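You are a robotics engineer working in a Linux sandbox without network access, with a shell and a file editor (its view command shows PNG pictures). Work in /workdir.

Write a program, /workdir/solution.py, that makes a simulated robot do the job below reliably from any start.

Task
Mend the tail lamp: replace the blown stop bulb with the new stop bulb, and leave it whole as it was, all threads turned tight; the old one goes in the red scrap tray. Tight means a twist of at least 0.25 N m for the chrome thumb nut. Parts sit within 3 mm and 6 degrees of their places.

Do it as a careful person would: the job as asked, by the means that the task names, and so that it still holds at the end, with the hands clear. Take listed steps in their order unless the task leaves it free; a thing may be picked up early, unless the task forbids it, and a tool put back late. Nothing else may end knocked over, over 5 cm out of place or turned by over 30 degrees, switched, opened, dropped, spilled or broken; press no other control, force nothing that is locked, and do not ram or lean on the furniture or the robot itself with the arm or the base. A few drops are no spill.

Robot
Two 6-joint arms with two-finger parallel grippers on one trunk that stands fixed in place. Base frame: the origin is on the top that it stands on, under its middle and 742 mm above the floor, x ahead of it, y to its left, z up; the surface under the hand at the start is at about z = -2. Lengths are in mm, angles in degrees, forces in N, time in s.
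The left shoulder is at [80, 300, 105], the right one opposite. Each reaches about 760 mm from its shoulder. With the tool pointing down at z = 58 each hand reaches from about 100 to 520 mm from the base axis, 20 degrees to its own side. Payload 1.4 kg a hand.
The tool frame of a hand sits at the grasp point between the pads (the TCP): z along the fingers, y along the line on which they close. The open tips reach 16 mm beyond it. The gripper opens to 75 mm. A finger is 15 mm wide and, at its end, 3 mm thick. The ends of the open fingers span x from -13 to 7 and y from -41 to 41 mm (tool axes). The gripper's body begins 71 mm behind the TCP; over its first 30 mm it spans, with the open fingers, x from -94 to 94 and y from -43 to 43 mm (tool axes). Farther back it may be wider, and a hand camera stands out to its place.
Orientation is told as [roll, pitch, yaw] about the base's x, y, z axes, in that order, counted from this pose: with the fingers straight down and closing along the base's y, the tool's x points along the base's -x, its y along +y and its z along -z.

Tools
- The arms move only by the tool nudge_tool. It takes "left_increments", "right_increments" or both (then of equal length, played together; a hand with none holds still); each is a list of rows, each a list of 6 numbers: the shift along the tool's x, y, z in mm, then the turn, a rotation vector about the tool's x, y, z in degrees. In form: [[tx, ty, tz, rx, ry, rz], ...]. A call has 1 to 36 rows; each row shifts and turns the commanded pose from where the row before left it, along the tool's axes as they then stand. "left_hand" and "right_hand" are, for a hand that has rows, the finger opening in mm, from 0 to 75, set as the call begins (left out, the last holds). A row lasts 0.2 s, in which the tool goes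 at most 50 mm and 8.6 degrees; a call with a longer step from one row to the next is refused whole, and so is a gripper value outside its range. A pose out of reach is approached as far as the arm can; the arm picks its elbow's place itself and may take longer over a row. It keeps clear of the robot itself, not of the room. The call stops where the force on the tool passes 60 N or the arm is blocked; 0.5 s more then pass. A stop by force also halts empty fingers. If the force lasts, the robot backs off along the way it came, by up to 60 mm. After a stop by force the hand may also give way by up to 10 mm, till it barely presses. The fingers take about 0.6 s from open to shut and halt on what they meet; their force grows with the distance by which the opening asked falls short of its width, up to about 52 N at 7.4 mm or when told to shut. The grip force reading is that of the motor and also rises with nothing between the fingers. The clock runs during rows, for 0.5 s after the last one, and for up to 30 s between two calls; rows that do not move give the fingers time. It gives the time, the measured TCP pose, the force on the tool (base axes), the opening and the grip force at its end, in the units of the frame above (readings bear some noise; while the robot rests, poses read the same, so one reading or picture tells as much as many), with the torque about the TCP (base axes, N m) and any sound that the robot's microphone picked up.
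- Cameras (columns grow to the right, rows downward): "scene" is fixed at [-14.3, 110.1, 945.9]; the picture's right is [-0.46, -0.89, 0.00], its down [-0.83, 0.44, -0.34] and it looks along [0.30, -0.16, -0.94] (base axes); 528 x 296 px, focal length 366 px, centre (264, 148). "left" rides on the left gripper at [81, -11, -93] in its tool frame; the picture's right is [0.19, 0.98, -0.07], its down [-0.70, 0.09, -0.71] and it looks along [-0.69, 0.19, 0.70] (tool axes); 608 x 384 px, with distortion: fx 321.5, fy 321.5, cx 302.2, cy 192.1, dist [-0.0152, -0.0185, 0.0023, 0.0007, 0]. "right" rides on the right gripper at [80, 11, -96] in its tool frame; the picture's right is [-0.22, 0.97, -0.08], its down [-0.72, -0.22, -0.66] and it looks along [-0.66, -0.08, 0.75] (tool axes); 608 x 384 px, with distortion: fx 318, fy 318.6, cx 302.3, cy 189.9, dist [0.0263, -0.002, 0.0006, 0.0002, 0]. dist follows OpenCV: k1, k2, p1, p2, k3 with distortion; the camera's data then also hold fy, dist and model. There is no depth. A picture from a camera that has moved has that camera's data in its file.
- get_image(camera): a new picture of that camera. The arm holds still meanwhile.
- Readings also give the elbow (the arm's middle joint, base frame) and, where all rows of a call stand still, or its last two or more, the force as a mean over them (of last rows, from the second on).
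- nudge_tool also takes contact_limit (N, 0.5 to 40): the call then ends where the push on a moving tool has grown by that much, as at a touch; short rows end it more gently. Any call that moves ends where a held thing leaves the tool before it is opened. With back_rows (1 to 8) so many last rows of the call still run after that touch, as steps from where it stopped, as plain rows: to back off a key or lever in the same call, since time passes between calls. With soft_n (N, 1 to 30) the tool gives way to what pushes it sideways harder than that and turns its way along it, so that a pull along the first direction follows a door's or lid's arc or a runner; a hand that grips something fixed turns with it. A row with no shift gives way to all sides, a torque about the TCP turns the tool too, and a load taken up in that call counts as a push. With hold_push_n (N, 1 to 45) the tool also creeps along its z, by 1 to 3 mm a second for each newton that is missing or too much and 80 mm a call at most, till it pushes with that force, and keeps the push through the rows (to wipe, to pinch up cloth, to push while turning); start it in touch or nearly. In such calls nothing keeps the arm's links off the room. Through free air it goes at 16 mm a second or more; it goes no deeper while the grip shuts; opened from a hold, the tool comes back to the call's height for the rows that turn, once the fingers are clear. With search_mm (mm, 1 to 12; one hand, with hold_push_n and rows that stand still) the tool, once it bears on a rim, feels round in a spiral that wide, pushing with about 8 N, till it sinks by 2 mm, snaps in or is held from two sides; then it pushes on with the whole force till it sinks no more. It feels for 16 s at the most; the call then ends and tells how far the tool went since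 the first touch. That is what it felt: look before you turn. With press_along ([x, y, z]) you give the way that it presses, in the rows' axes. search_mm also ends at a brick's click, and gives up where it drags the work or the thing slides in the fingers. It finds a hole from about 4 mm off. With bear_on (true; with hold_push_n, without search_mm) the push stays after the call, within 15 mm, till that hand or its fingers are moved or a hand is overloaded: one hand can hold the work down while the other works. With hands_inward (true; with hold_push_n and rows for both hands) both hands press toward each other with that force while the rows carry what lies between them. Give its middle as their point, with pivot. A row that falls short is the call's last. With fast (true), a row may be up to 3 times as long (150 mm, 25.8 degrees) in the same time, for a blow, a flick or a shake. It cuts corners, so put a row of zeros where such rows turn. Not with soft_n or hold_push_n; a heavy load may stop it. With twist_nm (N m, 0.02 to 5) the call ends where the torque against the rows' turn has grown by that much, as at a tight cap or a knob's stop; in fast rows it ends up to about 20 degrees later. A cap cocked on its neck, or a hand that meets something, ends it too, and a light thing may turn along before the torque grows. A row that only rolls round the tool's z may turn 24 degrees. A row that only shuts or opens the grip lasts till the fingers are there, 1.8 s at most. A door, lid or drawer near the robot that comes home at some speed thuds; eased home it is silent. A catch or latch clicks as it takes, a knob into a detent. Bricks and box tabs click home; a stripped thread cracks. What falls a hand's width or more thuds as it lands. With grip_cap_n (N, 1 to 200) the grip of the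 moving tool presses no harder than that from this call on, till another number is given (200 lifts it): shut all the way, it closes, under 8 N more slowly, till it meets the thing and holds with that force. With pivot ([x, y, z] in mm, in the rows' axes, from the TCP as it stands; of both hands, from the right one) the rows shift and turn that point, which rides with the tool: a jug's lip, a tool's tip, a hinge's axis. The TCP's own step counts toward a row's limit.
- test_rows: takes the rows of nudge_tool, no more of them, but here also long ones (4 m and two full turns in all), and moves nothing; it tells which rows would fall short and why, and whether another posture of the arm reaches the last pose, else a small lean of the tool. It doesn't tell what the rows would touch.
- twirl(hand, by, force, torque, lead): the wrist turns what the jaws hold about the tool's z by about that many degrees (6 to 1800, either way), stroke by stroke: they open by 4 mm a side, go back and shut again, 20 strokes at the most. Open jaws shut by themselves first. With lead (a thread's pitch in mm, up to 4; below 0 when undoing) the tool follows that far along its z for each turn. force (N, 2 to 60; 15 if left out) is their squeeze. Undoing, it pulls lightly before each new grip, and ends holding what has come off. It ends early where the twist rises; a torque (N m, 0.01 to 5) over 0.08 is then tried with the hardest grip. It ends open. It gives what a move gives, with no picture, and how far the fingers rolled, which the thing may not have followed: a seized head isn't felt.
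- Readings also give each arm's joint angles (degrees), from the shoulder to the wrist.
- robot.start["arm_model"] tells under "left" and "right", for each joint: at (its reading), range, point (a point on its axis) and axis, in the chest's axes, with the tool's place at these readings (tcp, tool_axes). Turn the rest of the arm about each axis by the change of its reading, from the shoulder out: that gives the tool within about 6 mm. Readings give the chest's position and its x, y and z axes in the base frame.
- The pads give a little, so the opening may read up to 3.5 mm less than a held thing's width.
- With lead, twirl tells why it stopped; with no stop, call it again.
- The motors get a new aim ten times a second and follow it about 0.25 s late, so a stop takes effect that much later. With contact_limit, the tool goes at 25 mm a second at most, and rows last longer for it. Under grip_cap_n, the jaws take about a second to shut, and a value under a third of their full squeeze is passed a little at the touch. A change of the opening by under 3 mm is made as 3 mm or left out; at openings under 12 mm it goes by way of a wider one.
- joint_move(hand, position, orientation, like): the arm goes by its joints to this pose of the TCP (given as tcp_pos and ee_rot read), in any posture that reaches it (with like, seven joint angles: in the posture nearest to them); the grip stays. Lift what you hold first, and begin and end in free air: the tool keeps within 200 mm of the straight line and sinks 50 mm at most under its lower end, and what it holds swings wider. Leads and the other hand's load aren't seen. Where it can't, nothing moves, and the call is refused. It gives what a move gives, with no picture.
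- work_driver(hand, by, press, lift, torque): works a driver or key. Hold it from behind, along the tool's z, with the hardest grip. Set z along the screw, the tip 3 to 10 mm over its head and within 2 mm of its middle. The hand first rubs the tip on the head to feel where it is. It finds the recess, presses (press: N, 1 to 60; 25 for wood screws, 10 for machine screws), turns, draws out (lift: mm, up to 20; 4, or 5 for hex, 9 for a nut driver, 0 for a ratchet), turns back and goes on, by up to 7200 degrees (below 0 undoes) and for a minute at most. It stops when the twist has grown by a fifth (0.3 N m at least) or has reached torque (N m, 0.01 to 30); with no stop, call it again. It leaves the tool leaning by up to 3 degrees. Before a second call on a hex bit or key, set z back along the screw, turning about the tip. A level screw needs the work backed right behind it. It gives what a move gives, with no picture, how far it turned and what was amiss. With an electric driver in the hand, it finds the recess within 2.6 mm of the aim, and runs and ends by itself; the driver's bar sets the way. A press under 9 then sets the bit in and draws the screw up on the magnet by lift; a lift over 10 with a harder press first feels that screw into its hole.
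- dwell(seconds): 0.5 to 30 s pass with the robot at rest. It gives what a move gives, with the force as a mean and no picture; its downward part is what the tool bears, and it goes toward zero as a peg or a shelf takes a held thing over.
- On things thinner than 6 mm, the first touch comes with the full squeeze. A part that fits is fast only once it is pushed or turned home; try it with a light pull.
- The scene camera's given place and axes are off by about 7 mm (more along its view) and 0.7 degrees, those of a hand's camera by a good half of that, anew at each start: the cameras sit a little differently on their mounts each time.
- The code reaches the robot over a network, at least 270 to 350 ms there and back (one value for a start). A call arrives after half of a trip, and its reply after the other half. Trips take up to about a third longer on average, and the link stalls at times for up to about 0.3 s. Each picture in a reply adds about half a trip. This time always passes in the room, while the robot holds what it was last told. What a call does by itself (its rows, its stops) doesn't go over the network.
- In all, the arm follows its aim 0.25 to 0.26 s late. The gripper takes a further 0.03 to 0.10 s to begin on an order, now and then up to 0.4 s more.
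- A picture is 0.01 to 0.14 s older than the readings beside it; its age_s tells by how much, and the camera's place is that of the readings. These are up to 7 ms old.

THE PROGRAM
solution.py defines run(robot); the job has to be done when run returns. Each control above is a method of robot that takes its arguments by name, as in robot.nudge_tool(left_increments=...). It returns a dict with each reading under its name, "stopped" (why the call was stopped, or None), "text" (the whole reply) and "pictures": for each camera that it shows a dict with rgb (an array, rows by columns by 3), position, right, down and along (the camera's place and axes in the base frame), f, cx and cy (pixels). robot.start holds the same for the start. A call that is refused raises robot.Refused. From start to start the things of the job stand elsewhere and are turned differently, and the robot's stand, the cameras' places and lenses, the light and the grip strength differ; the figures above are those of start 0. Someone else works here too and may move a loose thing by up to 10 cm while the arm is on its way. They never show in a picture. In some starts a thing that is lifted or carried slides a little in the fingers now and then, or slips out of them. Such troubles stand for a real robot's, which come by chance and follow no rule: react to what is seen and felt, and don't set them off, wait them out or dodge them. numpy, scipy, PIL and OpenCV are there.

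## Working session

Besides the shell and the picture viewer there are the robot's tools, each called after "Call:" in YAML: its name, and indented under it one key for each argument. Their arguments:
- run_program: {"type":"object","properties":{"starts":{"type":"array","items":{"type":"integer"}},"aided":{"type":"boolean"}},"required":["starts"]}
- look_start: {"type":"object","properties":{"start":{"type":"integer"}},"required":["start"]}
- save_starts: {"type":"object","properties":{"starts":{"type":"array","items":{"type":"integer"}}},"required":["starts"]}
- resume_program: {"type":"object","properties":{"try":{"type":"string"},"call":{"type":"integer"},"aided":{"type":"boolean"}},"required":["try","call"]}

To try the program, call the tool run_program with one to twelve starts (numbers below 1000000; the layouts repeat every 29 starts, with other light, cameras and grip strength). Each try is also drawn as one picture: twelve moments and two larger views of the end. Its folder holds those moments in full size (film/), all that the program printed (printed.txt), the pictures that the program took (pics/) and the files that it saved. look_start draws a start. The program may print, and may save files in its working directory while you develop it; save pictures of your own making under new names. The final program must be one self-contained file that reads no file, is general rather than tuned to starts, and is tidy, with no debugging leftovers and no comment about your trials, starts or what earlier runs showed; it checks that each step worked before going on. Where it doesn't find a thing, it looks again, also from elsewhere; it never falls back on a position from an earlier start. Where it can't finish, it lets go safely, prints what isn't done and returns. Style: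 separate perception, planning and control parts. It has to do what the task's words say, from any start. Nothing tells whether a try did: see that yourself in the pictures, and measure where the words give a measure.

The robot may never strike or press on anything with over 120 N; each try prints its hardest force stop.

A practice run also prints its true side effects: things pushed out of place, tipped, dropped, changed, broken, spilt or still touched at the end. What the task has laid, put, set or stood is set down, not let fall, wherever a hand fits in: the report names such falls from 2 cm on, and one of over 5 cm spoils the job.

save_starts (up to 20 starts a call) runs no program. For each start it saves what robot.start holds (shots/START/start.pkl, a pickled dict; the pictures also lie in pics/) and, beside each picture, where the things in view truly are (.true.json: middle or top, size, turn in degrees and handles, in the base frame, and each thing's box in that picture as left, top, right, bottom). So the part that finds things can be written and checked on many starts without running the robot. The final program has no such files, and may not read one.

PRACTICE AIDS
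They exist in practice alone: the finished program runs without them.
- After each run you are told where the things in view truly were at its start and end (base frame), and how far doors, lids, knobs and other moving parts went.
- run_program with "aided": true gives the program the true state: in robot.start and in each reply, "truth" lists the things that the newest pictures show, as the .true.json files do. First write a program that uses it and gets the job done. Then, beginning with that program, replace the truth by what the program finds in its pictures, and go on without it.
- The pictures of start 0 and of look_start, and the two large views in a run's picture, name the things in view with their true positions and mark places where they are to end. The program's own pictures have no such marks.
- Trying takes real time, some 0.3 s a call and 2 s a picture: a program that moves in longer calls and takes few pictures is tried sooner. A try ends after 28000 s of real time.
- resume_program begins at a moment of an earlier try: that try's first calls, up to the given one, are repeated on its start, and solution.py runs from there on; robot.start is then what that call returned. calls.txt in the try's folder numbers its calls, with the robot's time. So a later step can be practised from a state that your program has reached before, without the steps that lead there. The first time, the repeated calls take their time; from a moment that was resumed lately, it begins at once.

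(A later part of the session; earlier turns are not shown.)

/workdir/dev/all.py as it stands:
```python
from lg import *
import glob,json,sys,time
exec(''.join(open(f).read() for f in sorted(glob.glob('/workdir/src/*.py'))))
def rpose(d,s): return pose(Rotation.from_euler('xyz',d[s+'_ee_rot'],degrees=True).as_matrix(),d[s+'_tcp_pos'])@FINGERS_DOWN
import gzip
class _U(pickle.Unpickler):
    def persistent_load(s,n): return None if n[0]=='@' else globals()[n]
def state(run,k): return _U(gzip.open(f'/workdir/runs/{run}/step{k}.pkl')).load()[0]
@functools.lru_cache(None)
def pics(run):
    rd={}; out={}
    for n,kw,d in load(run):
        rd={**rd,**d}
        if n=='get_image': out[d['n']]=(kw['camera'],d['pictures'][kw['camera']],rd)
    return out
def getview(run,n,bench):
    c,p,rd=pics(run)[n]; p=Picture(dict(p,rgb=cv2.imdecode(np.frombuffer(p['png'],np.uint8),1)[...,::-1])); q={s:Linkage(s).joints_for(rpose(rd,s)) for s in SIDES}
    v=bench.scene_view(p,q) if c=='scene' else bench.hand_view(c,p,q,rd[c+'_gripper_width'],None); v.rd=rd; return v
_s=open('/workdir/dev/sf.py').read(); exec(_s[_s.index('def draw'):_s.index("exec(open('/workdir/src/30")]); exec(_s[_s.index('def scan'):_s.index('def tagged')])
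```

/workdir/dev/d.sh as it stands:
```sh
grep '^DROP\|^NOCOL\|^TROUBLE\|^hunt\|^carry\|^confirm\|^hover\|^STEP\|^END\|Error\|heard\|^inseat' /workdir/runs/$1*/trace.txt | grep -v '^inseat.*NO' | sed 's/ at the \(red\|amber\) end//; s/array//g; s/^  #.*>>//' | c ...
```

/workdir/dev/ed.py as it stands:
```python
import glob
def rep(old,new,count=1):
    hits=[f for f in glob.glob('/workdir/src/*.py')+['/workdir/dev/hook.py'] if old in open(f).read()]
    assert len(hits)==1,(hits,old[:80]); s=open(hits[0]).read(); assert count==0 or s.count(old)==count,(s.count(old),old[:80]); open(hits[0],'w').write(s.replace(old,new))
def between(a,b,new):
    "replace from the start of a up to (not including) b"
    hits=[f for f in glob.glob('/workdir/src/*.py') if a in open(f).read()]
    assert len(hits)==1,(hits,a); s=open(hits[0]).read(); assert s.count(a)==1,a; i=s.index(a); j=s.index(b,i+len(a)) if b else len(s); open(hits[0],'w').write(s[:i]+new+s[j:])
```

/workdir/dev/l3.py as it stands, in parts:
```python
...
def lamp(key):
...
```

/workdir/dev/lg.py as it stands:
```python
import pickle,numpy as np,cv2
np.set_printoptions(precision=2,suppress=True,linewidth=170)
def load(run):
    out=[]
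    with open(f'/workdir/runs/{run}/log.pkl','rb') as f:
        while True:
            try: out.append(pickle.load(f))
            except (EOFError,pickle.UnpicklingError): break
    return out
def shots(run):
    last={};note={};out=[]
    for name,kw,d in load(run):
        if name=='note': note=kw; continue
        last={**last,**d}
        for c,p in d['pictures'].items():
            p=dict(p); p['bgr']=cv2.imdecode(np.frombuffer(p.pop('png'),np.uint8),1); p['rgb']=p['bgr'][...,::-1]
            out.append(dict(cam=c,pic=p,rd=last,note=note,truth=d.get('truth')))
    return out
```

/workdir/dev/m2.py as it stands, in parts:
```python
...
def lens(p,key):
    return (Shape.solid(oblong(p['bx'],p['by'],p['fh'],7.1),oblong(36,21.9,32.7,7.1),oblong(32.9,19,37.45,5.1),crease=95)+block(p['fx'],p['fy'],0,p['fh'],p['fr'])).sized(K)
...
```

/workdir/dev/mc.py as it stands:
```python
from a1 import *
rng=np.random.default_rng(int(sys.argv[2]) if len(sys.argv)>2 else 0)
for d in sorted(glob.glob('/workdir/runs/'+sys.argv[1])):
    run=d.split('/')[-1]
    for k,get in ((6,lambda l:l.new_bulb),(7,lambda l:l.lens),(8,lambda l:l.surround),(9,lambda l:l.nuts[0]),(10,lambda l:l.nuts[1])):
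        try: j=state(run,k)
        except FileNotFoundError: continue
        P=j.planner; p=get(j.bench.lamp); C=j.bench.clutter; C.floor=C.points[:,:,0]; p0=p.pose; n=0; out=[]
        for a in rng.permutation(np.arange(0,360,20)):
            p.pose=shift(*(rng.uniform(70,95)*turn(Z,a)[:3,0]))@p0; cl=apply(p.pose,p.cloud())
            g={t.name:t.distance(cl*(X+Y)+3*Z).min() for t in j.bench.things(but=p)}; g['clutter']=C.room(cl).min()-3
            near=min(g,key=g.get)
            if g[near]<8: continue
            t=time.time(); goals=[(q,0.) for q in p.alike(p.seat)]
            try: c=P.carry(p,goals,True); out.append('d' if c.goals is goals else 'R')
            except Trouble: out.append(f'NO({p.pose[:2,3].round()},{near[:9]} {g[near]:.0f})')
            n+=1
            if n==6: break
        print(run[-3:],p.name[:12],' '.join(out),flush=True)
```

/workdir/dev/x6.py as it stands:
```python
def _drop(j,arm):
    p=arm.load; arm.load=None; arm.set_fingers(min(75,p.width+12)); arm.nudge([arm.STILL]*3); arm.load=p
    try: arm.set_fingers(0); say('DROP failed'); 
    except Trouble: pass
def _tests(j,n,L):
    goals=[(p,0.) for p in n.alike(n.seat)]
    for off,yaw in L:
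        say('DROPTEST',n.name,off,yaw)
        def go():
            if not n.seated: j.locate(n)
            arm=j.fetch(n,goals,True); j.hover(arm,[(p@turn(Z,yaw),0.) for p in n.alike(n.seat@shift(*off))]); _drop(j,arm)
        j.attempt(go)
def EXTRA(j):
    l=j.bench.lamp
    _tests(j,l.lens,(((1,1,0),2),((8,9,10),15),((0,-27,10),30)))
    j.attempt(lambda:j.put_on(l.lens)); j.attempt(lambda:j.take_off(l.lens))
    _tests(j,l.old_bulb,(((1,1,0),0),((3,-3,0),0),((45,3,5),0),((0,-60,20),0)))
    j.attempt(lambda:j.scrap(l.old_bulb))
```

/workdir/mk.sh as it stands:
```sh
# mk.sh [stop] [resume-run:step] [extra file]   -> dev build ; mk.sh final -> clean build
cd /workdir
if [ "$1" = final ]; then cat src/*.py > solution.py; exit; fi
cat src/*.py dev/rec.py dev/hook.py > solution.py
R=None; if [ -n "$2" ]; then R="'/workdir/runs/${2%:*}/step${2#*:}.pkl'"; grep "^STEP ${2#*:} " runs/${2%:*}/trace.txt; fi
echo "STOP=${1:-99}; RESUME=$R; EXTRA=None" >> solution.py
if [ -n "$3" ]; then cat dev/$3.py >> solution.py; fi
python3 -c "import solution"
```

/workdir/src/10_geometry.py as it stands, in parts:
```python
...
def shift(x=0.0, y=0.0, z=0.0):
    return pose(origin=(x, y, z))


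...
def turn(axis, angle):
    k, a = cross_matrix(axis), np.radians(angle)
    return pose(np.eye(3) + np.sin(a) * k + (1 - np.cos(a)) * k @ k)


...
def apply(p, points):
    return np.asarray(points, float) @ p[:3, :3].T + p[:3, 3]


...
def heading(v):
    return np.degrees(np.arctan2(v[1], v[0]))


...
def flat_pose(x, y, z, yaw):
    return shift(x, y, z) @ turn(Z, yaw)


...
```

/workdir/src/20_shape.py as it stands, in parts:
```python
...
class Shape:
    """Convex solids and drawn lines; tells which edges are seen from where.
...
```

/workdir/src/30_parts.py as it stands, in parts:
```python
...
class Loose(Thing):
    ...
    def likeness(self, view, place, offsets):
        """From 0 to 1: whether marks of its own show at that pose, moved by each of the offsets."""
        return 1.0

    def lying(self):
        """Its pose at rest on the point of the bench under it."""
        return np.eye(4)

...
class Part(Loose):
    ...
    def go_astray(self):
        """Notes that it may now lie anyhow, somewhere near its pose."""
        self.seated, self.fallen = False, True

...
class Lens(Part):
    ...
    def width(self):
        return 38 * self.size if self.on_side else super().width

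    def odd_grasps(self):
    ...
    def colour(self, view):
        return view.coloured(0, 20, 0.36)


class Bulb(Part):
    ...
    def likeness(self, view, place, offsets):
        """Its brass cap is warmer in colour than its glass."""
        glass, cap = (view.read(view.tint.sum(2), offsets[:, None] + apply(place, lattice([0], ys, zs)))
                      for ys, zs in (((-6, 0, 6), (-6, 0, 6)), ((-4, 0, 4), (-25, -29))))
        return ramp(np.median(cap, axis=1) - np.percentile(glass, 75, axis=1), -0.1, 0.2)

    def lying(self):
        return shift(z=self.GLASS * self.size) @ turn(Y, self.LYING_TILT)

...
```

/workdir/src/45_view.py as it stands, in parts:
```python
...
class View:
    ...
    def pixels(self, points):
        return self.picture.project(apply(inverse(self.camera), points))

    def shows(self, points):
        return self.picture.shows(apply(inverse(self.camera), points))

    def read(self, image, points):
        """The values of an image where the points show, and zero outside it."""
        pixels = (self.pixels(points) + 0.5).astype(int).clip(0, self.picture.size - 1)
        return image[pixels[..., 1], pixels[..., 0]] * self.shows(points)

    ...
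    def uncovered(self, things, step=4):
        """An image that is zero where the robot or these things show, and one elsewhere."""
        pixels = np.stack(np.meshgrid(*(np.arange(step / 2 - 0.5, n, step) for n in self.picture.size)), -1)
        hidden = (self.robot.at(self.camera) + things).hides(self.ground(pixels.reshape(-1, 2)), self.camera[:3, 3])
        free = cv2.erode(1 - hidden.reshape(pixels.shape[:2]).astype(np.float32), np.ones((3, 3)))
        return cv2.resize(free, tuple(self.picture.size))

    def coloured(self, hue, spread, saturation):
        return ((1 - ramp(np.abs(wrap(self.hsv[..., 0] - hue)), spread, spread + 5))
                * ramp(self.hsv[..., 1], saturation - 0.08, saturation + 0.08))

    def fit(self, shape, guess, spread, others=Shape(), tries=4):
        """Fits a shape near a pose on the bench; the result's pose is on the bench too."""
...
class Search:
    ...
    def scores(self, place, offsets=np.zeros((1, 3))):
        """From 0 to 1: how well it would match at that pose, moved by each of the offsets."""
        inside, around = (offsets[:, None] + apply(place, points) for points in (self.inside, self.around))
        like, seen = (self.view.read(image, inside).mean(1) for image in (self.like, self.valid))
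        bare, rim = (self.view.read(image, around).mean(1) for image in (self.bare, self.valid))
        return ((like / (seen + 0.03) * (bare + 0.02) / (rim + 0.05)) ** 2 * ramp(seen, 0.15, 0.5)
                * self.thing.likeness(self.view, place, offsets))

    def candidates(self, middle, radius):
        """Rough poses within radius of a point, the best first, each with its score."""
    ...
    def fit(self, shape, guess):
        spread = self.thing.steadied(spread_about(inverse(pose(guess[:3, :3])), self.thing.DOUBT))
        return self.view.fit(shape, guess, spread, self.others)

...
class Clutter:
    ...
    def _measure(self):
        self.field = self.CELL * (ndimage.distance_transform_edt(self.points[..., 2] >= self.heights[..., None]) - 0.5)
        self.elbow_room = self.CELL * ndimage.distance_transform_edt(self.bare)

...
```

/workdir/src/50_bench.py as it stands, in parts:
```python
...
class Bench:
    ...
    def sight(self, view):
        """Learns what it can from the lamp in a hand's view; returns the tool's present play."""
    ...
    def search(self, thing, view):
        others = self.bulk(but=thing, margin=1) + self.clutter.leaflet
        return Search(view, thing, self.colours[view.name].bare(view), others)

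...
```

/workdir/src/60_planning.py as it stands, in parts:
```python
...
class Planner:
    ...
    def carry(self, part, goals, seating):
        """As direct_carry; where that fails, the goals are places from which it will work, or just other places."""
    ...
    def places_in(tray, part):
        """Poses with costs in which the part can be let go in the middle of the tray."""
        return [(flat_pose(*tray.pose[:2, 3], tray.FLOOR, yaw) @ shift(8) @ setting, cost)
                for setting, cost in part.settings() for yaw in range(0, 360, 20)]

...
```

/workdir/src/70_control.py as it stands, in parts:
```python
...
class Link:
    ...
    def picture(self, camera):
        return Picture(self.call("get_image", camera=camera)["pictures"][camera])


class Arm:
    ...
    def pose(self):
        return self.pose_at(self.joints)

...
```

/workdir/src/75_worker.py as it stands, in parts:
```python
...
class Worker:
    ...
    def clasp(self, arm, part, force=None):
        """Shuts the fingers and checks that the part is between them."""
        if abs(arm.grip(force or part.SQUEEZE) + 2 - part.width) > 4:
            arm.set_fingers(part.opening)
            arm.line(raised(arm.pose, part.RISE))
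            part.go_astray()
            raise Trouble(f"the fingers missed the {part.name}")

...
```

Call:
resume_program:
  try: "020_start120"
  call: 208
  aided: true

```text
start 120: the program crashed; ended at 1137 s after 86 calls; force stops 0; side effects: none; picture: runs/027_start120/film.png
truly, at the start (base frame, mm): amber tail lens middle [242.0, 6.0, 64.0], turned -86.0 degrees; red tail lens middle [247.0, -72.0, 64.0], turned -86.0 degrees; chrome lamp surround middle [245.0, -33.0, 53.0], turned -86.0 degrees; new stop bulb middle [357.0, 6.0, 7.0], turned 90.0 degrees; chrome thumb nut middle [237.0, 80.0, 66.0], turned -154.0 degrees; chrome thumb nut middle [252.0, -147.0, 64.0], turned -86.0 degrees; red scrap tray inside top [251.0, 179.0, 0.0], turned -109.0 degrees; red scrap tray middle [251.0, 179.0, 9.0], turned -109.0 degrees; tail lamp leaflet middle [497.0, -83.0, 122.0], turned -90.0 degrees; insulating tape roll middle [595.0, -515.0, 6.0], turned -85.0 degrees; bearing grease tub middle [553.0, 624.0, 37.0], turned -78.0 degrees; primer aerosol middle [578.0, -627.0, 88.0], turned -94.0 degrees
truly, at the end (base frame, mm): 
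Traceback (most recent call last):
  File "solution.py", line 2480, in run
    try: EXTRA(job) if EXTRA else job.run()
         ~~~~~^^^^^
  File "solution.py", line 2498, in EXTRA
    _tests(j,l.lens,(((1,1,0),2),((8,9,10),15),((0,-27,10),30)))
    ~~~~~~^^^^^^^^^^^^^^^^^^^^^^^^^^^^^^^^^^^^^^^^^^^^^^^^^^^^^^
  File "solution.py", line 2495, in _tests
    j.attempt(go)
    ~~~~~~~~~^^^^
  File "solution.py", line 2353, in attempt
    return action()
  File "solution.py", line 2494, in go
    arm=j.fetch(n,goals,True); j.hover(arm,[(p@turn(Z,yaw),0.) for p in n.alike(n.seat@shift(*off))]); _drop(j,arm)
  File "solution.py", line 2108, in fetch
    arm = self.pick(part, carry)
  File "solution.py", line 2032, in pick
    raise Trouble(f"the {part.name} is no longer where it was")
<run_path>.Trouble: the red lens is no longer where it was
```

```bash
cd /workdir; sh dev/d.sh 027 160 | tail -32; cat dev/mc.txt
```

```text
TROUBLE 250 the red lens slipped out of the fingers
DROPTEST red lens (0, -27, 10) 30
hunt red lens [253, 255, 258] None  109 s; truth [(([376., -40.,  22.]), 174)]
confirm red lens 260 m0.56 score 0.43 [377.2 -41.4  38.7] tilt 179.9 yaw -86.3  ERR [ 0.9 -1.7 -1.5] ttilt 174
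confirm red lens 263 m0.49 score 0.3 [378.7 -40.7  40.3] tilt 179.8 yaw -85.6  ERR [ 2.4 -1.1  0.1] ttilt 174
carry red lens right 21.4 RELAY [378.7 -40.7  33.7] tilt 0.2 yaw 94.4 11.1 s
confirm red lens 265 m0.51/253 score 0.33 [377.1 -39.1  38.5] tilt 179.6 yaw -85.6 [-1.6  1.6 -1.8]  ERR [ 0.8  0.6 -1.7] ttilt 174
TROUBLE 270 the fingers missed the red lens
confirm red lens 272 m0.55 score 0.72 [375.2 -39.7  39.4] tilt 179.3 yaw -85.9  ERR [-0.4 -0.   2.3] ttilt 180
confirm red lens 274 m0.49 score 0.32 [377.8 -40.9  40.5] tilt 179.8 yaw -85.8  ERR [ 2.5 -1.2  3.4] ttilt 180
carry red lens right 32.0 RELAY [378.1 -44.   33.5] tilt 15.1 yaw -85.7 12.7 s
NOCOLOUR red lens 276
confirm red lens 276 m0.50/248 score 0.38 NO [377.8 -40.9  40.5] tilt 179.8 yaw 94.2  
TROUBLE 276 the red lens is no longer where it was
confirm red lens 278 m0.60 score 0.69 [374.9 -38.9  40. ] tilt 179.8 yaw 94.4  ERR [-0.5  0.7  2.8] ttilt 180
confirm red lens 280 m0.50 score 0.34 [377.6 -40.7  40.4] tilt 179.7 yaw 94.4  ERR [ 2.4 -1.1  3.3] ttilt 180
carry red lens right 31.7 RELAY [377.9 -43.8  33.5] tilt 15.0 yaw -85.5 12.9 s
NOCOLOUR red lens 282
confirm red lens 282 m0.51/247 score 0.26 NO [377.6 -40.7  40.4] tilt 179.7 yaw 94.4  
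TROUBLE 282 the red lens is no longer where it was
confirm red lens 284 m0.60 score 0.76 [374.8 -38.9  40.1] tilt 179.8 yaw 94.4  ERR [-0.6  0.7  3. ] ttilt 180
confirm red lens 286 m0.50 score 0.36 [377.6 -40.7  40.6] tilt 179.7 yaw -85.7  ERR [ 2.4 -1.1  3.5] ttilt 180
carry red lens right 32.0 RELAY [377.9 -43.8  33.6] tilt 15.0 yaw -85.6 10.9 s
NOCOLOUR red lens 288
confirm red lens 288 m0.51/250 score 0.21 NO [377.6 -40.7  40.6] tilt 179.7 yaw 94.3  
TROUBLE 288 the red lens is no longer where it was
confirm red lens 290 m0.59 score 0.72 [375.  -39.1  40.2] tilt 179.8 yaw 94.5  ERR [-0.4  0.5  3.1] ttilt 180
confirm red lens 292 m0.50 score 0.34 [377.8 -40.8  40.6] tilt 179.7 yaw 94.3  ERR [ 2.5 -1.2  3.5] ttilt 180
carry red lens right 31.9 RELAY [378.  -43.9  33.6] tilt 15.0 yaw -85.6 10.2 s
NOCOLOUR red lens 294
confirm red lens 294 m0.51/244 score 0.34 NO [377.8 -40.8  40.6] tilt 179.7 yaw 94.3  
TROUBLE 294 the red lens is no longer where it was
121 new bulb R d R R R d
121 red lens d d d d d d
121 surround d d d d d d
121 nut at the r d d d d d d
121 nut at the a d d d d d d
122 new bulb d R d d d d
122 red lens R d R d R d
122 surround d d d d d d
122 nut at the r d d d d d
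122 nut at the a d d d
123 new bulb R d R d
123 red lens d R d d d R
123 surround d d d NO([100.  -1.],clutter 19) d
123 nut at the r d d d d d d
123 nut at the a d d d d d d
124 new bulb d d d R R d
124 red lens d d d NO([ 33. -99.],clutter 10) d d
124 surround d d d d d d
124 nut at the r d d d d d d
124 nut at the a d d d d d d
125 new bulb R R d R R d
125 red lens d d d d d
125 surround d d d d
125 nut at the r d d d d d d
125 nut at the a d d d d d d
126 new bulb R R R R R R
126 red lens d d d d d d
126 surround d d d d d
126 nut at the r d d d d d d
126 nut at the a d d d d d d
```

```bash
cd /workdir; awk '/confirm red lens 265/,/TROUBLE 270/' runs/027_start120/trace.txt | cut -c1-220; cd dev; python3 o.py 027_start120 2 1 608x384 265 276 272 274
```

```text
confirm red lens 265 m0.51/253 score 0.33 [377.1 -39.1  38.5] tilt 179.6 yaw -85.6 [-1.6  1.6 -1.8]  ERR [ 0.8  0.6 -1.7] ttilt 174
  #266 nudge right=5 t=900.2 [375.6 -28.5  74.1] [-2.   0.1 95.5] [-0.5  0.2  1. ] w 65.0 0.0 
  settled [ 0.04  0.88  0.75 -0.1   0.08 -0.18]
  #267 nudge contact_limit=10 right=9 t=903.1 [373.6 -27.9  29.1] [-1.9  0.2 95.5] [0.2 0.1 0.5] w 65.0 0.0 
  settled [ 0.18 -0.9  -0.26  0.01 -0.04 -0.18]
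  #268 nudge grip_cap_n=20.0 right=4 right_hand=0.0 t=906.0 [372.9 -28.4  28. ] [-1.8  0.3 95.4] [-3.7 -3.7  0.3] w 49.6 16.2 
  #269 nudge right=1 right_hand=64.66 t=907.0 [373.2 -28.5  28.1] [-1.8  0.2 95.4] [-1.6 -1.3  0.4] w 64.6 0.1 
  #270 nudge right=8 t=909.5 [372.1 -31.4  68.2] [-1.3  0.7 95.3] [ 0.  -0.1 -1.1] w 64.6 0.1 
TROUBLE 270 the fingers missed the red lens
```

View /workdir/dev/m.png

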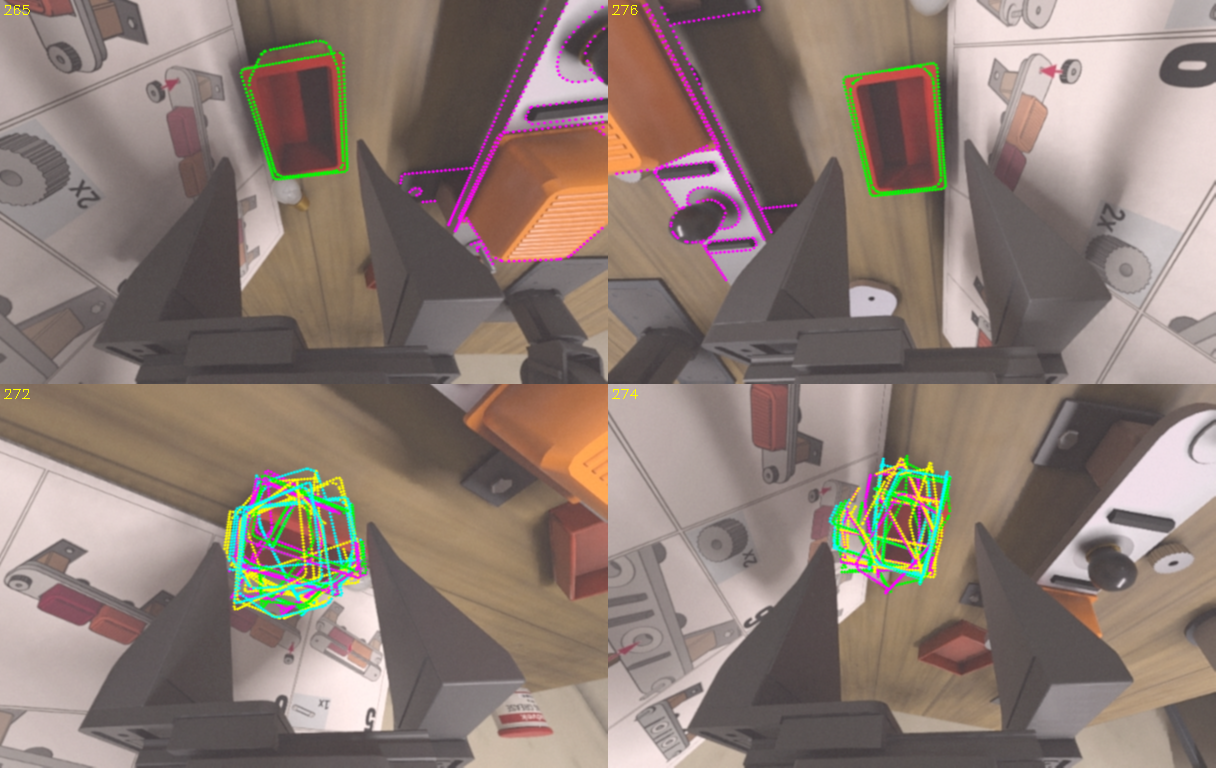

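```bash
cd /workdir/dev; cat > /tmp/c.py <<'E'
from a1 import *
j=state('020_start120',4); b=j.bench
for n,(x0,x1,y0,y1) in ((276,(250,330,85,185)),(265,(265,335,75,170))):
    v=getview('027_start120',n,b)
    for y in range(y0,y1,24): print(' '.join('%3d/%.2f/%3d'%tuple(v.hsv[y,x]) for x in range(x0,x1,12)))
    print()
E
PYTHONPATH=. python3 /tmp/c.py
```

```text
Traceback (most recent call last):
  File "/tmp/c.py", line 1, in <module>
    from a1 import *
  File "/workdir/dev/a1.py", line 1, in <module>
    from all import *
  File "/workdir/dev/all.py", line 1, in <module>
    from lg import *
  File "/workdir/dev/lg.py", line 1, in <module>
    import pickle,numpy as np,cv2
ModuleNotFoundError: No module named 'cv2'
```

```bash
cd /workdir/dev; cp /tmp/c.py c1.py; python3 c1.py
```

```text
  1/0.66/171 358/0.48/ 79 352/0.22/ 58 355/0.27/ 63 358/0.54/107 359/0.52/102   1/0.73/187
  1/0.68/189 358/0.38/ 76 353/0.22/ 59 350/0.25/ 60 359/0.57/117   0/0.54/108   1/0.70/176
  2/0.69/185 358/0.45/ 82 354/0.19/ 56 352/0.23/ 61 359/0.56/112 359/0.49/ 93   0/0.64/137
 25/0.32/132   1/0.66/158 357/0.29/ 65 356/0.27/ 62   0/0.43/ 81 358/0.47/ 90 358/0.48/ 90
 30/0.34/144   1/0.71/177 355/0.35/ 70 359/0.41/ 83 359/0.39/ 77 359/0.47/ 91   0/0.49/ 92

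  0/0.63/124 359/0.55/ 98 359/0.56/ 99 350/0.25/ 57 346/0.19/ 53 345/0.18/ 52
359/0.57/108 358/0.47/ 83 359/0.53/ 92 358/0.48/ 83 351/0.20/ 53 343/0.18/ 52
359/0.59/112 359/0.54/ 93   0/0.53/ 95   0/0.58/110 352/0.26/ 57 349/0.18/ 51
  0/0.41/ 86 358/0.49/ 86 354/0.31/ 60 357/0.37/ 69 355/0.33/ 63 353/0.21/ 55
```

```bash
cd /workdir/dev && cat > e1.py <<'E'
from ed import *
rep("""        return 38 * self.size if self.on_side else super().width
""","""        \"\"\"Unless it is upright, the fingers may meet its flange.\"\"\"
        return self.size * (38 if self.on_side else self.WIDTH if self.pose[2, 2] > 0.85 else 48.5)
""")
rep("""        return view.coloured(0, 20, 0.36)
""","""        \"\"\"Red, which is duller on its inside.\"\"\"
        return view.coloured(0, 20, 0.2 if self.fallen else 0.36)
""")
rep("+ 2 - part.width) > 4:","+ 2 - part.width) > max(4, part.width / 9):")
E
python3 e1.py; cd ..; sed -i 's/_tests(j,l.lens,(((1,1,0),2),((8,9,10),15),((0,-27,10),30)))/_tests(j,l.lens,(((8,9,10),15),((0,-27,10),30)))/' dev/x6.py; sh mk.sh 99 020_start120:4 x6
```

```text
STEP 4 take off the red lens call 208 t 674.9 cpu 94
```

Call:
resume_program:
  try: "020_start120"
  call: 208
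  aided: true

```text
start 120: the program crashed; ended at 1860 s after 376 calls; force stops 0; side effects: none; picture: runs/028_start120/film.png
truly, at the start (base frame, mm): amber tail lens middle [242.0, 6.0, 64.0], turned -86.0 degrees; red tail lens middle [247.0, -72.0, 64.0], turned -86.0 degrees; chrome lamp surround middle [245.0, -33.0, 53.0], turned -86.0 degrees; new stop bulb middle [357.0, 6.0, 7.0], turned 90.0 degrees; chrome thumb nut middle [237.0, 80.0, 66.0], turned -154.0 degrees; chrome thumb nut middle [252.0, -147.0, 64.0], turned -86.0 degrees; red scrap tray inside top [251.0, 179.0, 0.0], turned -109.0 degrees; red scrap tray middle [251.0, 179.0, 9.0], turned -109.0 degrees; tail lamp leaflet middle [497.0, -83.0, 122.0], turned -90.0 degrees; insulating tape roll middle [595.0, -515.0, 6.0], turned -85.0 degrees; bearing grease tub middle [553.0, 624.0, 37.0], turned -78.0 degrees; primer aerosol middle [578.0, -627.0, 88.0], turned -94.0 degrees
truly, at the end (base frame, mm): amber tail lens middle [242.0, 6.0, 64.0], turned -86.0 degrees; red tail lens middle [388.0, -342.0, 15.0], turned -27.0 degrees; chrome lamp surround middle [280.0, -313.0, 17.0], turned -117.0 degrees; new stop bulb middle [361.0, 6.0, 7.0], turned 26.0 degrees; chrome thumb nut middle [126.0, 104.0, 3.0], turned -95.0 degrees; chrome thumb nut middle [139.0, 6.0, 3.0], turned -57.0 degrees; blown stop bulb middle [120.0, -241.0, 7.0], turned -65.0 degrees; red scrap tray inside top [251.0, 179.0, 0.0], turned -109.0 degrees; spares block middle [223.0, -373.0, 8.0], turned -118.0 degrees; red scrap tray middle [251.0, 179.0, 9.0], turned -109.0 degrees
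Traceback (most recent call last):
  File "solution.py", line 2482, in run
    try: EXTRA(job) if EXTRA else job.run()
         ~~~~~^^^^^
  File "solution.py", line 2502, in EXTRA
    _tests(j,l.old_bulb,(((1,1,0),0),((3,-3,0),0),((45,3,5),0),((0,-60,20),0)))
    ~~~~~~^^^^^^^^^^^^^^^^^^^^^^^^^^^^^^^^^^^^^^^^^^^^^^^^^^^^^^^^^^^^^^^^^^^^^
  File "solution.py", line 2497, in _tests
    j.attempt(go)
    ~~~~~~~~~^^^^
  File "solution.py", line 2355, in attempt
    return action()
  File "solution.py", line 2495, in go
    if not n.seated: j.locate(n)
                     ~~~~~~~~^^^
  File "solution.py", line 1996, in locate
    self.find(part)
    ~~~~~~~~~^^^^^^
  File "solution.py", line 1964, in find
    raise Trouble(f"the {thing.name} is not to be found")
          ~~~~~~~^^^^^^^^^^^^^^^^^^^^^^^^^^^^^^^^^^^^^^^^
  File "solution.py", line 2456, in _tr
    if 'not to be found' in a[0] or _G['rec'].n>1400: raise SystemError('dev stop')
                                                      ^^^^^^^^^^^^^^^^^^^^^^^^^^^^^
SystemError: dev stop
```

```bash
cd /workdir; sh dev/d.sh 028 140 | tail -75
```

```text
hover red lens [ 358.1 -393.4   42.9] tilt 105.0 yaw -131.6 q [-37.   4. 120.  49.  34. -84.]
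confirm red lens 342 m0.51 score 0.23 [ 352.8 -397.6   41.1] tilt 94.5 yaw -121.1  ERR [ 0.5 -0.1  3.1] ttilt 96
confirm red lens 344 m0.42 score 0.33 [ 352.4 -397.2   39.1] tilt 95.5 yaw -130.5  ERR [ 1.3 -0.6  0.8] ttilt 96
carry red lens right 24.2 RELAY [ 367.2 -379.9   48.6] tilt 20.5 yaw 49.4 8.6 s
confirm red lens 347 m0.53/165 score 0.31 [ 351.9 -397.6   39.4] tilt 95.5 yaw -131.4 [-0.5 -0.5  0.2]  ERR [ 0.9 -1.2  1. ] ttilt 96
hover red lens [ 124.3 -136.5   15.5] tilt 25.0 yaw 123.4 q [ 39. -29. 141.  62.  43. -84.]
confirm red lens 366 m0.57 score 0.88 [ 110.8 -120.7   -0.1] tilt 0.1 yaw 125.0  ERR [-0.1  0.3 -0. ] ttilt 0
confirm red lens 369 m0.51 score 0.42 [ 110.4 -121.1    0.5] tilt 0.1 yaw 125.5  ERR [-0.4 -0.1  0.5] ttilt 0
carry red lens right 5.6 direct [ 111.5 -122.5   27.4] tilt 10.1 yaw 125.4 0.0 s
confirm red lens 371 m0.62/194 score 0.88 [ 110.2 -121.5    0.6] tilt 0.7 yaw 125.5 [-0.3 -0.4  0.1]  ERR [-0.5 -0.5  0.6] ttilt 0
hover red lens [248.7 -77.1  49.2] tilt 0.0 yaw 93.4 q [ 53.   5. 100.  67.  84. -41.]
inseat red lens 395 m0.68/200  [ 0.02  0.17  0.6  -0.07 -0.72 -0.59]  ERR [0.8 1.  0.8] ttilt 0
carry red lens right 11.3 direct [248.7 -77.1  75.2] tilt 0.0 yaw 93.4 1.0 s
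hover red lens [ 390. -350.    0.] tilt 0.0 yaw -26.6 q [-9. 21. 92. 64. 92. 16.]
confirm red lens 411 m0.63/189 score 0.86 [ 388.5 -349.2    0.3] tilt 0.5 yaw -26.8 [-1.5  0.8  0.3]  ERR [ 1.1 -1.3  0.3] ttilt 0
DROPTEST blown bulb (1, 1, 0) 0
carry blown bulb right 7.0 direct [248.7 -77.1  70.5] tilt 0.0 yaw -56.6 0.4 s
 heard: pop
hover blown bulb [249.8 -78.   65.6] tilt 0.0 yaw -56.6 q [ 43.   3. 107.  69.  91.  98.]
TROUBLE 428 the blown bulb slipped out of the fingers
DROPTEST blown bulb (3, -3, 0) 0
inseat blown bulb 430 m0.72/35  [0.35 0.33 0.46 1.55 0.95 0.  ]  ERR [ 1.2  0.6 -0.7] ttilt 0
inseat blown bulb 432 m0.70/55  [-0.2   0.32  0.92  1.12 -0.48 -0.  ]  ERR [ 1.1  0.9 -0.2] ttilt 0
carry blown bulb right 6.5 direct [248.7 -77.1  71.8] tilt 0.0 yaw -56.6 0.4 s
hover blown bulb [245.9 -80.3  65.6] tilt 0.0 yaw -56.6 q [ 33.   3. 111.  67.  73.  88.]
TROUBLE 452 the blown bulb slipped out of the fingers
DROPTEST blown bulb (45, 3, 5) 0
hunt blown bulb [454, 456, 458] None  56 s; truth [(([ 120., -245.,   11.]), 80)]
confirm blown bulb 460 m0.25 score 0 NO 
confirm blown bulb 462 m0.25 score 0 NO 
confirm blown bulb 464 m0.22 score 0 NO 
confirm blown bulb 468 m0.00 score 0 NO 
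confirm blown bulb 470 m0.13 score 0 NO 
confirm blown bulb 491 m0.26 score 0 NO 
confirm blown bulb 494 m0.14 score 0 NO 
confirm blown bulb 496 m0.34 score 0 NO 
confirm blown bulb 498 m0.32 score 0 NO 
confirm blown bulb 501 m0.00 score 0 NO 
confirm blown bulb 504 m0.35 score 0 NO 
TROUBLE 504 the hand has no free way
confirm blown bulb 507 m0.17 score 0 NO 
confirm blown bulb 509 m0.19 score 0 NO 
confirm blown bulb 511 m0.26 score 0 NO 
confirm blown bulb 514 m0.16 score 0 NO 
confirm blown bulb 517 m0.17 score 0 NO 
confirm blown bulb 519 m0.19 score 0 NO 
confirm blown bulb 521 m0.19 score 0 NO 
confirm blown bulb 523 m0.00 score 0 NO 
confirm blown bulb 525 m0.19 score 0 NO 
confirm blown bulb 528 m0.16 score 0 NO 
confirm blown bulb 530 m0.19 score 0 NO 
confirm blown bulb 532 m0.00 score 0 NO 
confirm blown bulb 534 m0.00 score 0 NO 
confirm blown bulb 537 m0.00 score 0 NO 
confirm blown bulb 539 m0.29 score 0 NO 
confirm blown bulb 541 m0.20 score 0 NO 
confirm blown bulb 544 m0.32 score 0 NO 
confirm blown bulb 548 m0.00 score 0 NO 
confirm blown bulb 550 m0.20 score 0 NO 
confirm blown bulb 553 m0.17 score 0 NO 
confirm blown bulb 555 m0.21 score 0 NO 
confirm blown bulb 558 m0.07 score 0 NO 
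confirm blown bulb 564 m0.28 score 0 NO 
confirm blown bulb 566 m0.40 score 0 NO 
confirm blown bulb 568 m0.28 score 0 NO 
confirm blown bulb 570 m0.42 score 0.24 [147.2  -3.   13.4] tilt 81.0 yaw 110.0  ERR [ 31.4 232.8   1.3] ttilt 80
TROUBLE 570 the hand has no free way
confirm blown bulb 574 m0.14 score 0 NO 
confirm blown bulb 576 m0.25 score 0 NO 
confirm blown bulb 578 m0.25 score 0 NO 
TROUBLE 580 the right arm was held up
confirm blown bulb 584 m0.00 score 0 NO 
TROUBLE 584 the blown bulb is not to be found
    if 'not to be found' in a[0] or _G['rec'].n>1400: raise SystemError('dev stop')
SystemError: dev stop
```

```bash
cd /workdir; grep -B4 'TROUBLE 580' runs/028_start120/trace.txt | cut -c1-330; grep '^leads' runs/028_start120/trace.txt; cd dev; cat > c1.py <<'E'
from a1 import *
j=state('020_start120',4); b=j.bench; run='028_start120'; T=np.array([120,-245,11.]); L=[]
for n in pics(run):
    if n<453: continue
    v=getview(run,n,b)
    if v.shows(T[None])[0]:
        p=v.pixels(T[None])[0].astype(int); im=np.pad(v.picture.rgb,((60,60),(60,60),(0,0)))[p[1]:p[1]+120,p[0]:p[0]+120].astype(np.uint8)[...,::-1].copy()
        cv2.putText(im,f'{n} {v.read(v.uncovered(Shape()),T[None])[0]:.0f}',(2,12),0,.4,(0,255,255)); L.append(im)
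L+=[0*L[0]]*(-len(L)%8); cv2.imwrite('m.png',np.vstack([np.hstack(L[i:i+8]) for i in range(0,len(L),8)]))
E
python3 c1.py
```

```text
sight 578 right m0.55/102 play [-0.35 -0.44 -0.23  0.11 -0.08 -0.05] size 257.7 z 3.9
confirm blown bulb 578 m0.25 score 0 NO 
  #579 nudge right=7 right_hand=75.0 t=1844.9 [128.4 205.2  92.2] [-22.1 -38.8 116.2] [-0.7 -2.4  1.2] w 74.9 0.1 >> right hand out of reach, approached as far as the arm can: row 5 (row 5: the arm would meet the robot's body; short by 19.0 mm and 8.0 degrees)
  #580 nudge right=2 t=1846.2 [127.8 205.3  92.2] [-22.1 -38.9 116.2] [-0.2 -1.4 -0.4] w 74.9 0.0 
TROUBLE 580 the right arm was held up
leads blown bulb [[140.0, -1.0], [409.0, 104.0], [114.0, -241.0], [28.0, -220.0], [442.0, -282.0]] 5.9
```

View /workdir/dev/m.png

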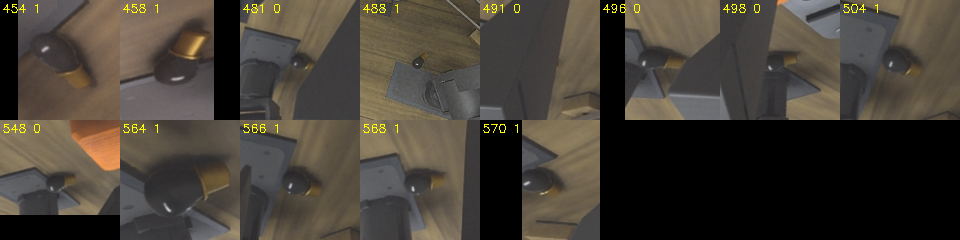

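```bash
cd /workdir/dev; cat > c1.py <<'E'
from a1 import *
j=state('020_start120',4); b=j.bench; run='028_start120'; T=np.array([120,-245,11.]); o=b.lamp.old_bulb; o.go_astray(); b.lamp.lens.seated=False; b.lamp.lens.pose=flat_pose(388,-349,0,-27)
b.clutter.floor=b.clutter.points[:,:,0]; C=b.clutter; m=(C.floor[...,0]<130)&(abs(abs(C.floor[...,1])-295)<135); C.heights[m]=C.heights[m].clip(0,10); C._measure()
for n in (454,458,488,504,564,566,568,570):
    v=getview(run,n,b)
    if v.name!='scene': b.sight(v)
    S=b.search(o,v); G=[shift(T[0]+dx,T[1]+dy)@turn(Z,y)@o.lying() for y in range(0,360,20) for dx in (-4,0,4) for dy in (-4,0,4)]
    f=max((S.fit(o.shape,g) for g in G[4::9]),key=lambda f:f.evidence); p=f.pose
    ins,ar=apply(p,S.inside),apply(p,S.around)
    print(n,p[:3,3],round(heading(p[:3,2])),'merit %.2f'%f.merit,f.count,'score %.2f'%S.scores(p)[0],'like %.2f seen %.2f bare %.2f rim %.2f'%(v.read(S.like,ins).mean(),v.read(S.valid,ins).mean(),v.read(S.bare,ar).mean(),v.read(S.valid,ar).mean()),'lk',o.likeness(v,p,np.zeros((1,3))),[(c[:2,3].round(),round(s,2)) for c,s in S.candidates(T,300)])
o.pose=p
try: c=j.planner.carry(o,j.planner.places_in(b.tray,o),False); print(c.side,c.cost)
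except Trouble as t: print(t)
E
python3 c1.py
```

```text
454 [ 110.2 -242.1    9.9] 152 merit 0.42 44 score 0.50 like 0.94 seen 0.99 bare 0.57 rim 0.71 lk [1.] [(array([ 113., -237.]), np.float64(0.61)), (array([ 225., -468.]), np.float64(0.56)), (array([  84., -209.]), np.float64(0.51))]
458 [ 109.8 -241.1   12.6] 153 merit 0.44 45 score 0.02 like 0.78 seen 0.78 bare 0.06 rim 0.50 lk [1.] [(array([141.,   7.]), np.float64(0.57)), (array([ 144., -240.]), np.float64(0.37)), (array([  33., -212.]), np.float64(0.34))]
488 [ 111.9 -240.1   11.1] 156 merit 0.39 14 score 0.53 like 0.83 seen 0.93 bare 0.59 rim 0.67 lk [1.] [(array([ 116., -243.]), np.float64(0.5)), (array([  28., -216.]), np.float64(0.43)), (array([141.,   7.]), np.float64(0.4))]
504 [ 111.  -244.5   10.6] 153 merit 0.39 44 score 0.23 like 0.93 seen 0.98 bare 0.38 rim 0.71 lk [1.] [(array([ 117., -241.]), np.float64(0.47)), (array([ 247., -502.]), np.float64(0.37)), (array([  24., -197.]), np.float64(0.36))]
564 [ 110.7 -241.3   13.5] 147 merit 0.42 81 score 0.08 like 0.49 seen 0.49 bare 0.14 rim 0.47 lk [1.] [(array([  36., -254.]), np.float64(0.47)), (array([ 212., -316.]), np.float64(0.32)), (array([ 132., -238.]), np.float64(0.32))]
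566 [ 111.1 -245.6   10.5] 152 merit 0.41 42 score 0.12 like 0.87 seen 0.96 bare 0.27 rim 0.69 lk [1.] [(array([ 123., -245.]), np.float64(0.43)), (array([ 249., -508.]), np.float64(0.34)), (array([  26., -198.]), np.float64(0.33))]
568 [ 110.3 -243.2   11.6] 87 merit 0.40 31 score 0.00 like 0.27 seen 0.27 bare 0.03 rim 0.41 lk [0.2] [(array([140.,  13.]), np.float64(0.55)), (array([ 114., -224.]), np.float64(0.44)), (array([  33., -236.]), np.float64(0.35))]
570 [ 115. -248.   13.] 134 merit 0.36 22 score 0.00 like 0.76 seen 0.82 bare 0.02 rim 0.57 lk [0.6] [(array([146.,   1.]), np.float64(0.56)), (array([ 126., -272.]), np.float64(0.47)), (array([ 109., -234.]), np.float64(0.32))]
the blown bulb can't be reached
```

```bash
cd /workdir
sh mk.sh
```

```text
(no output)
```

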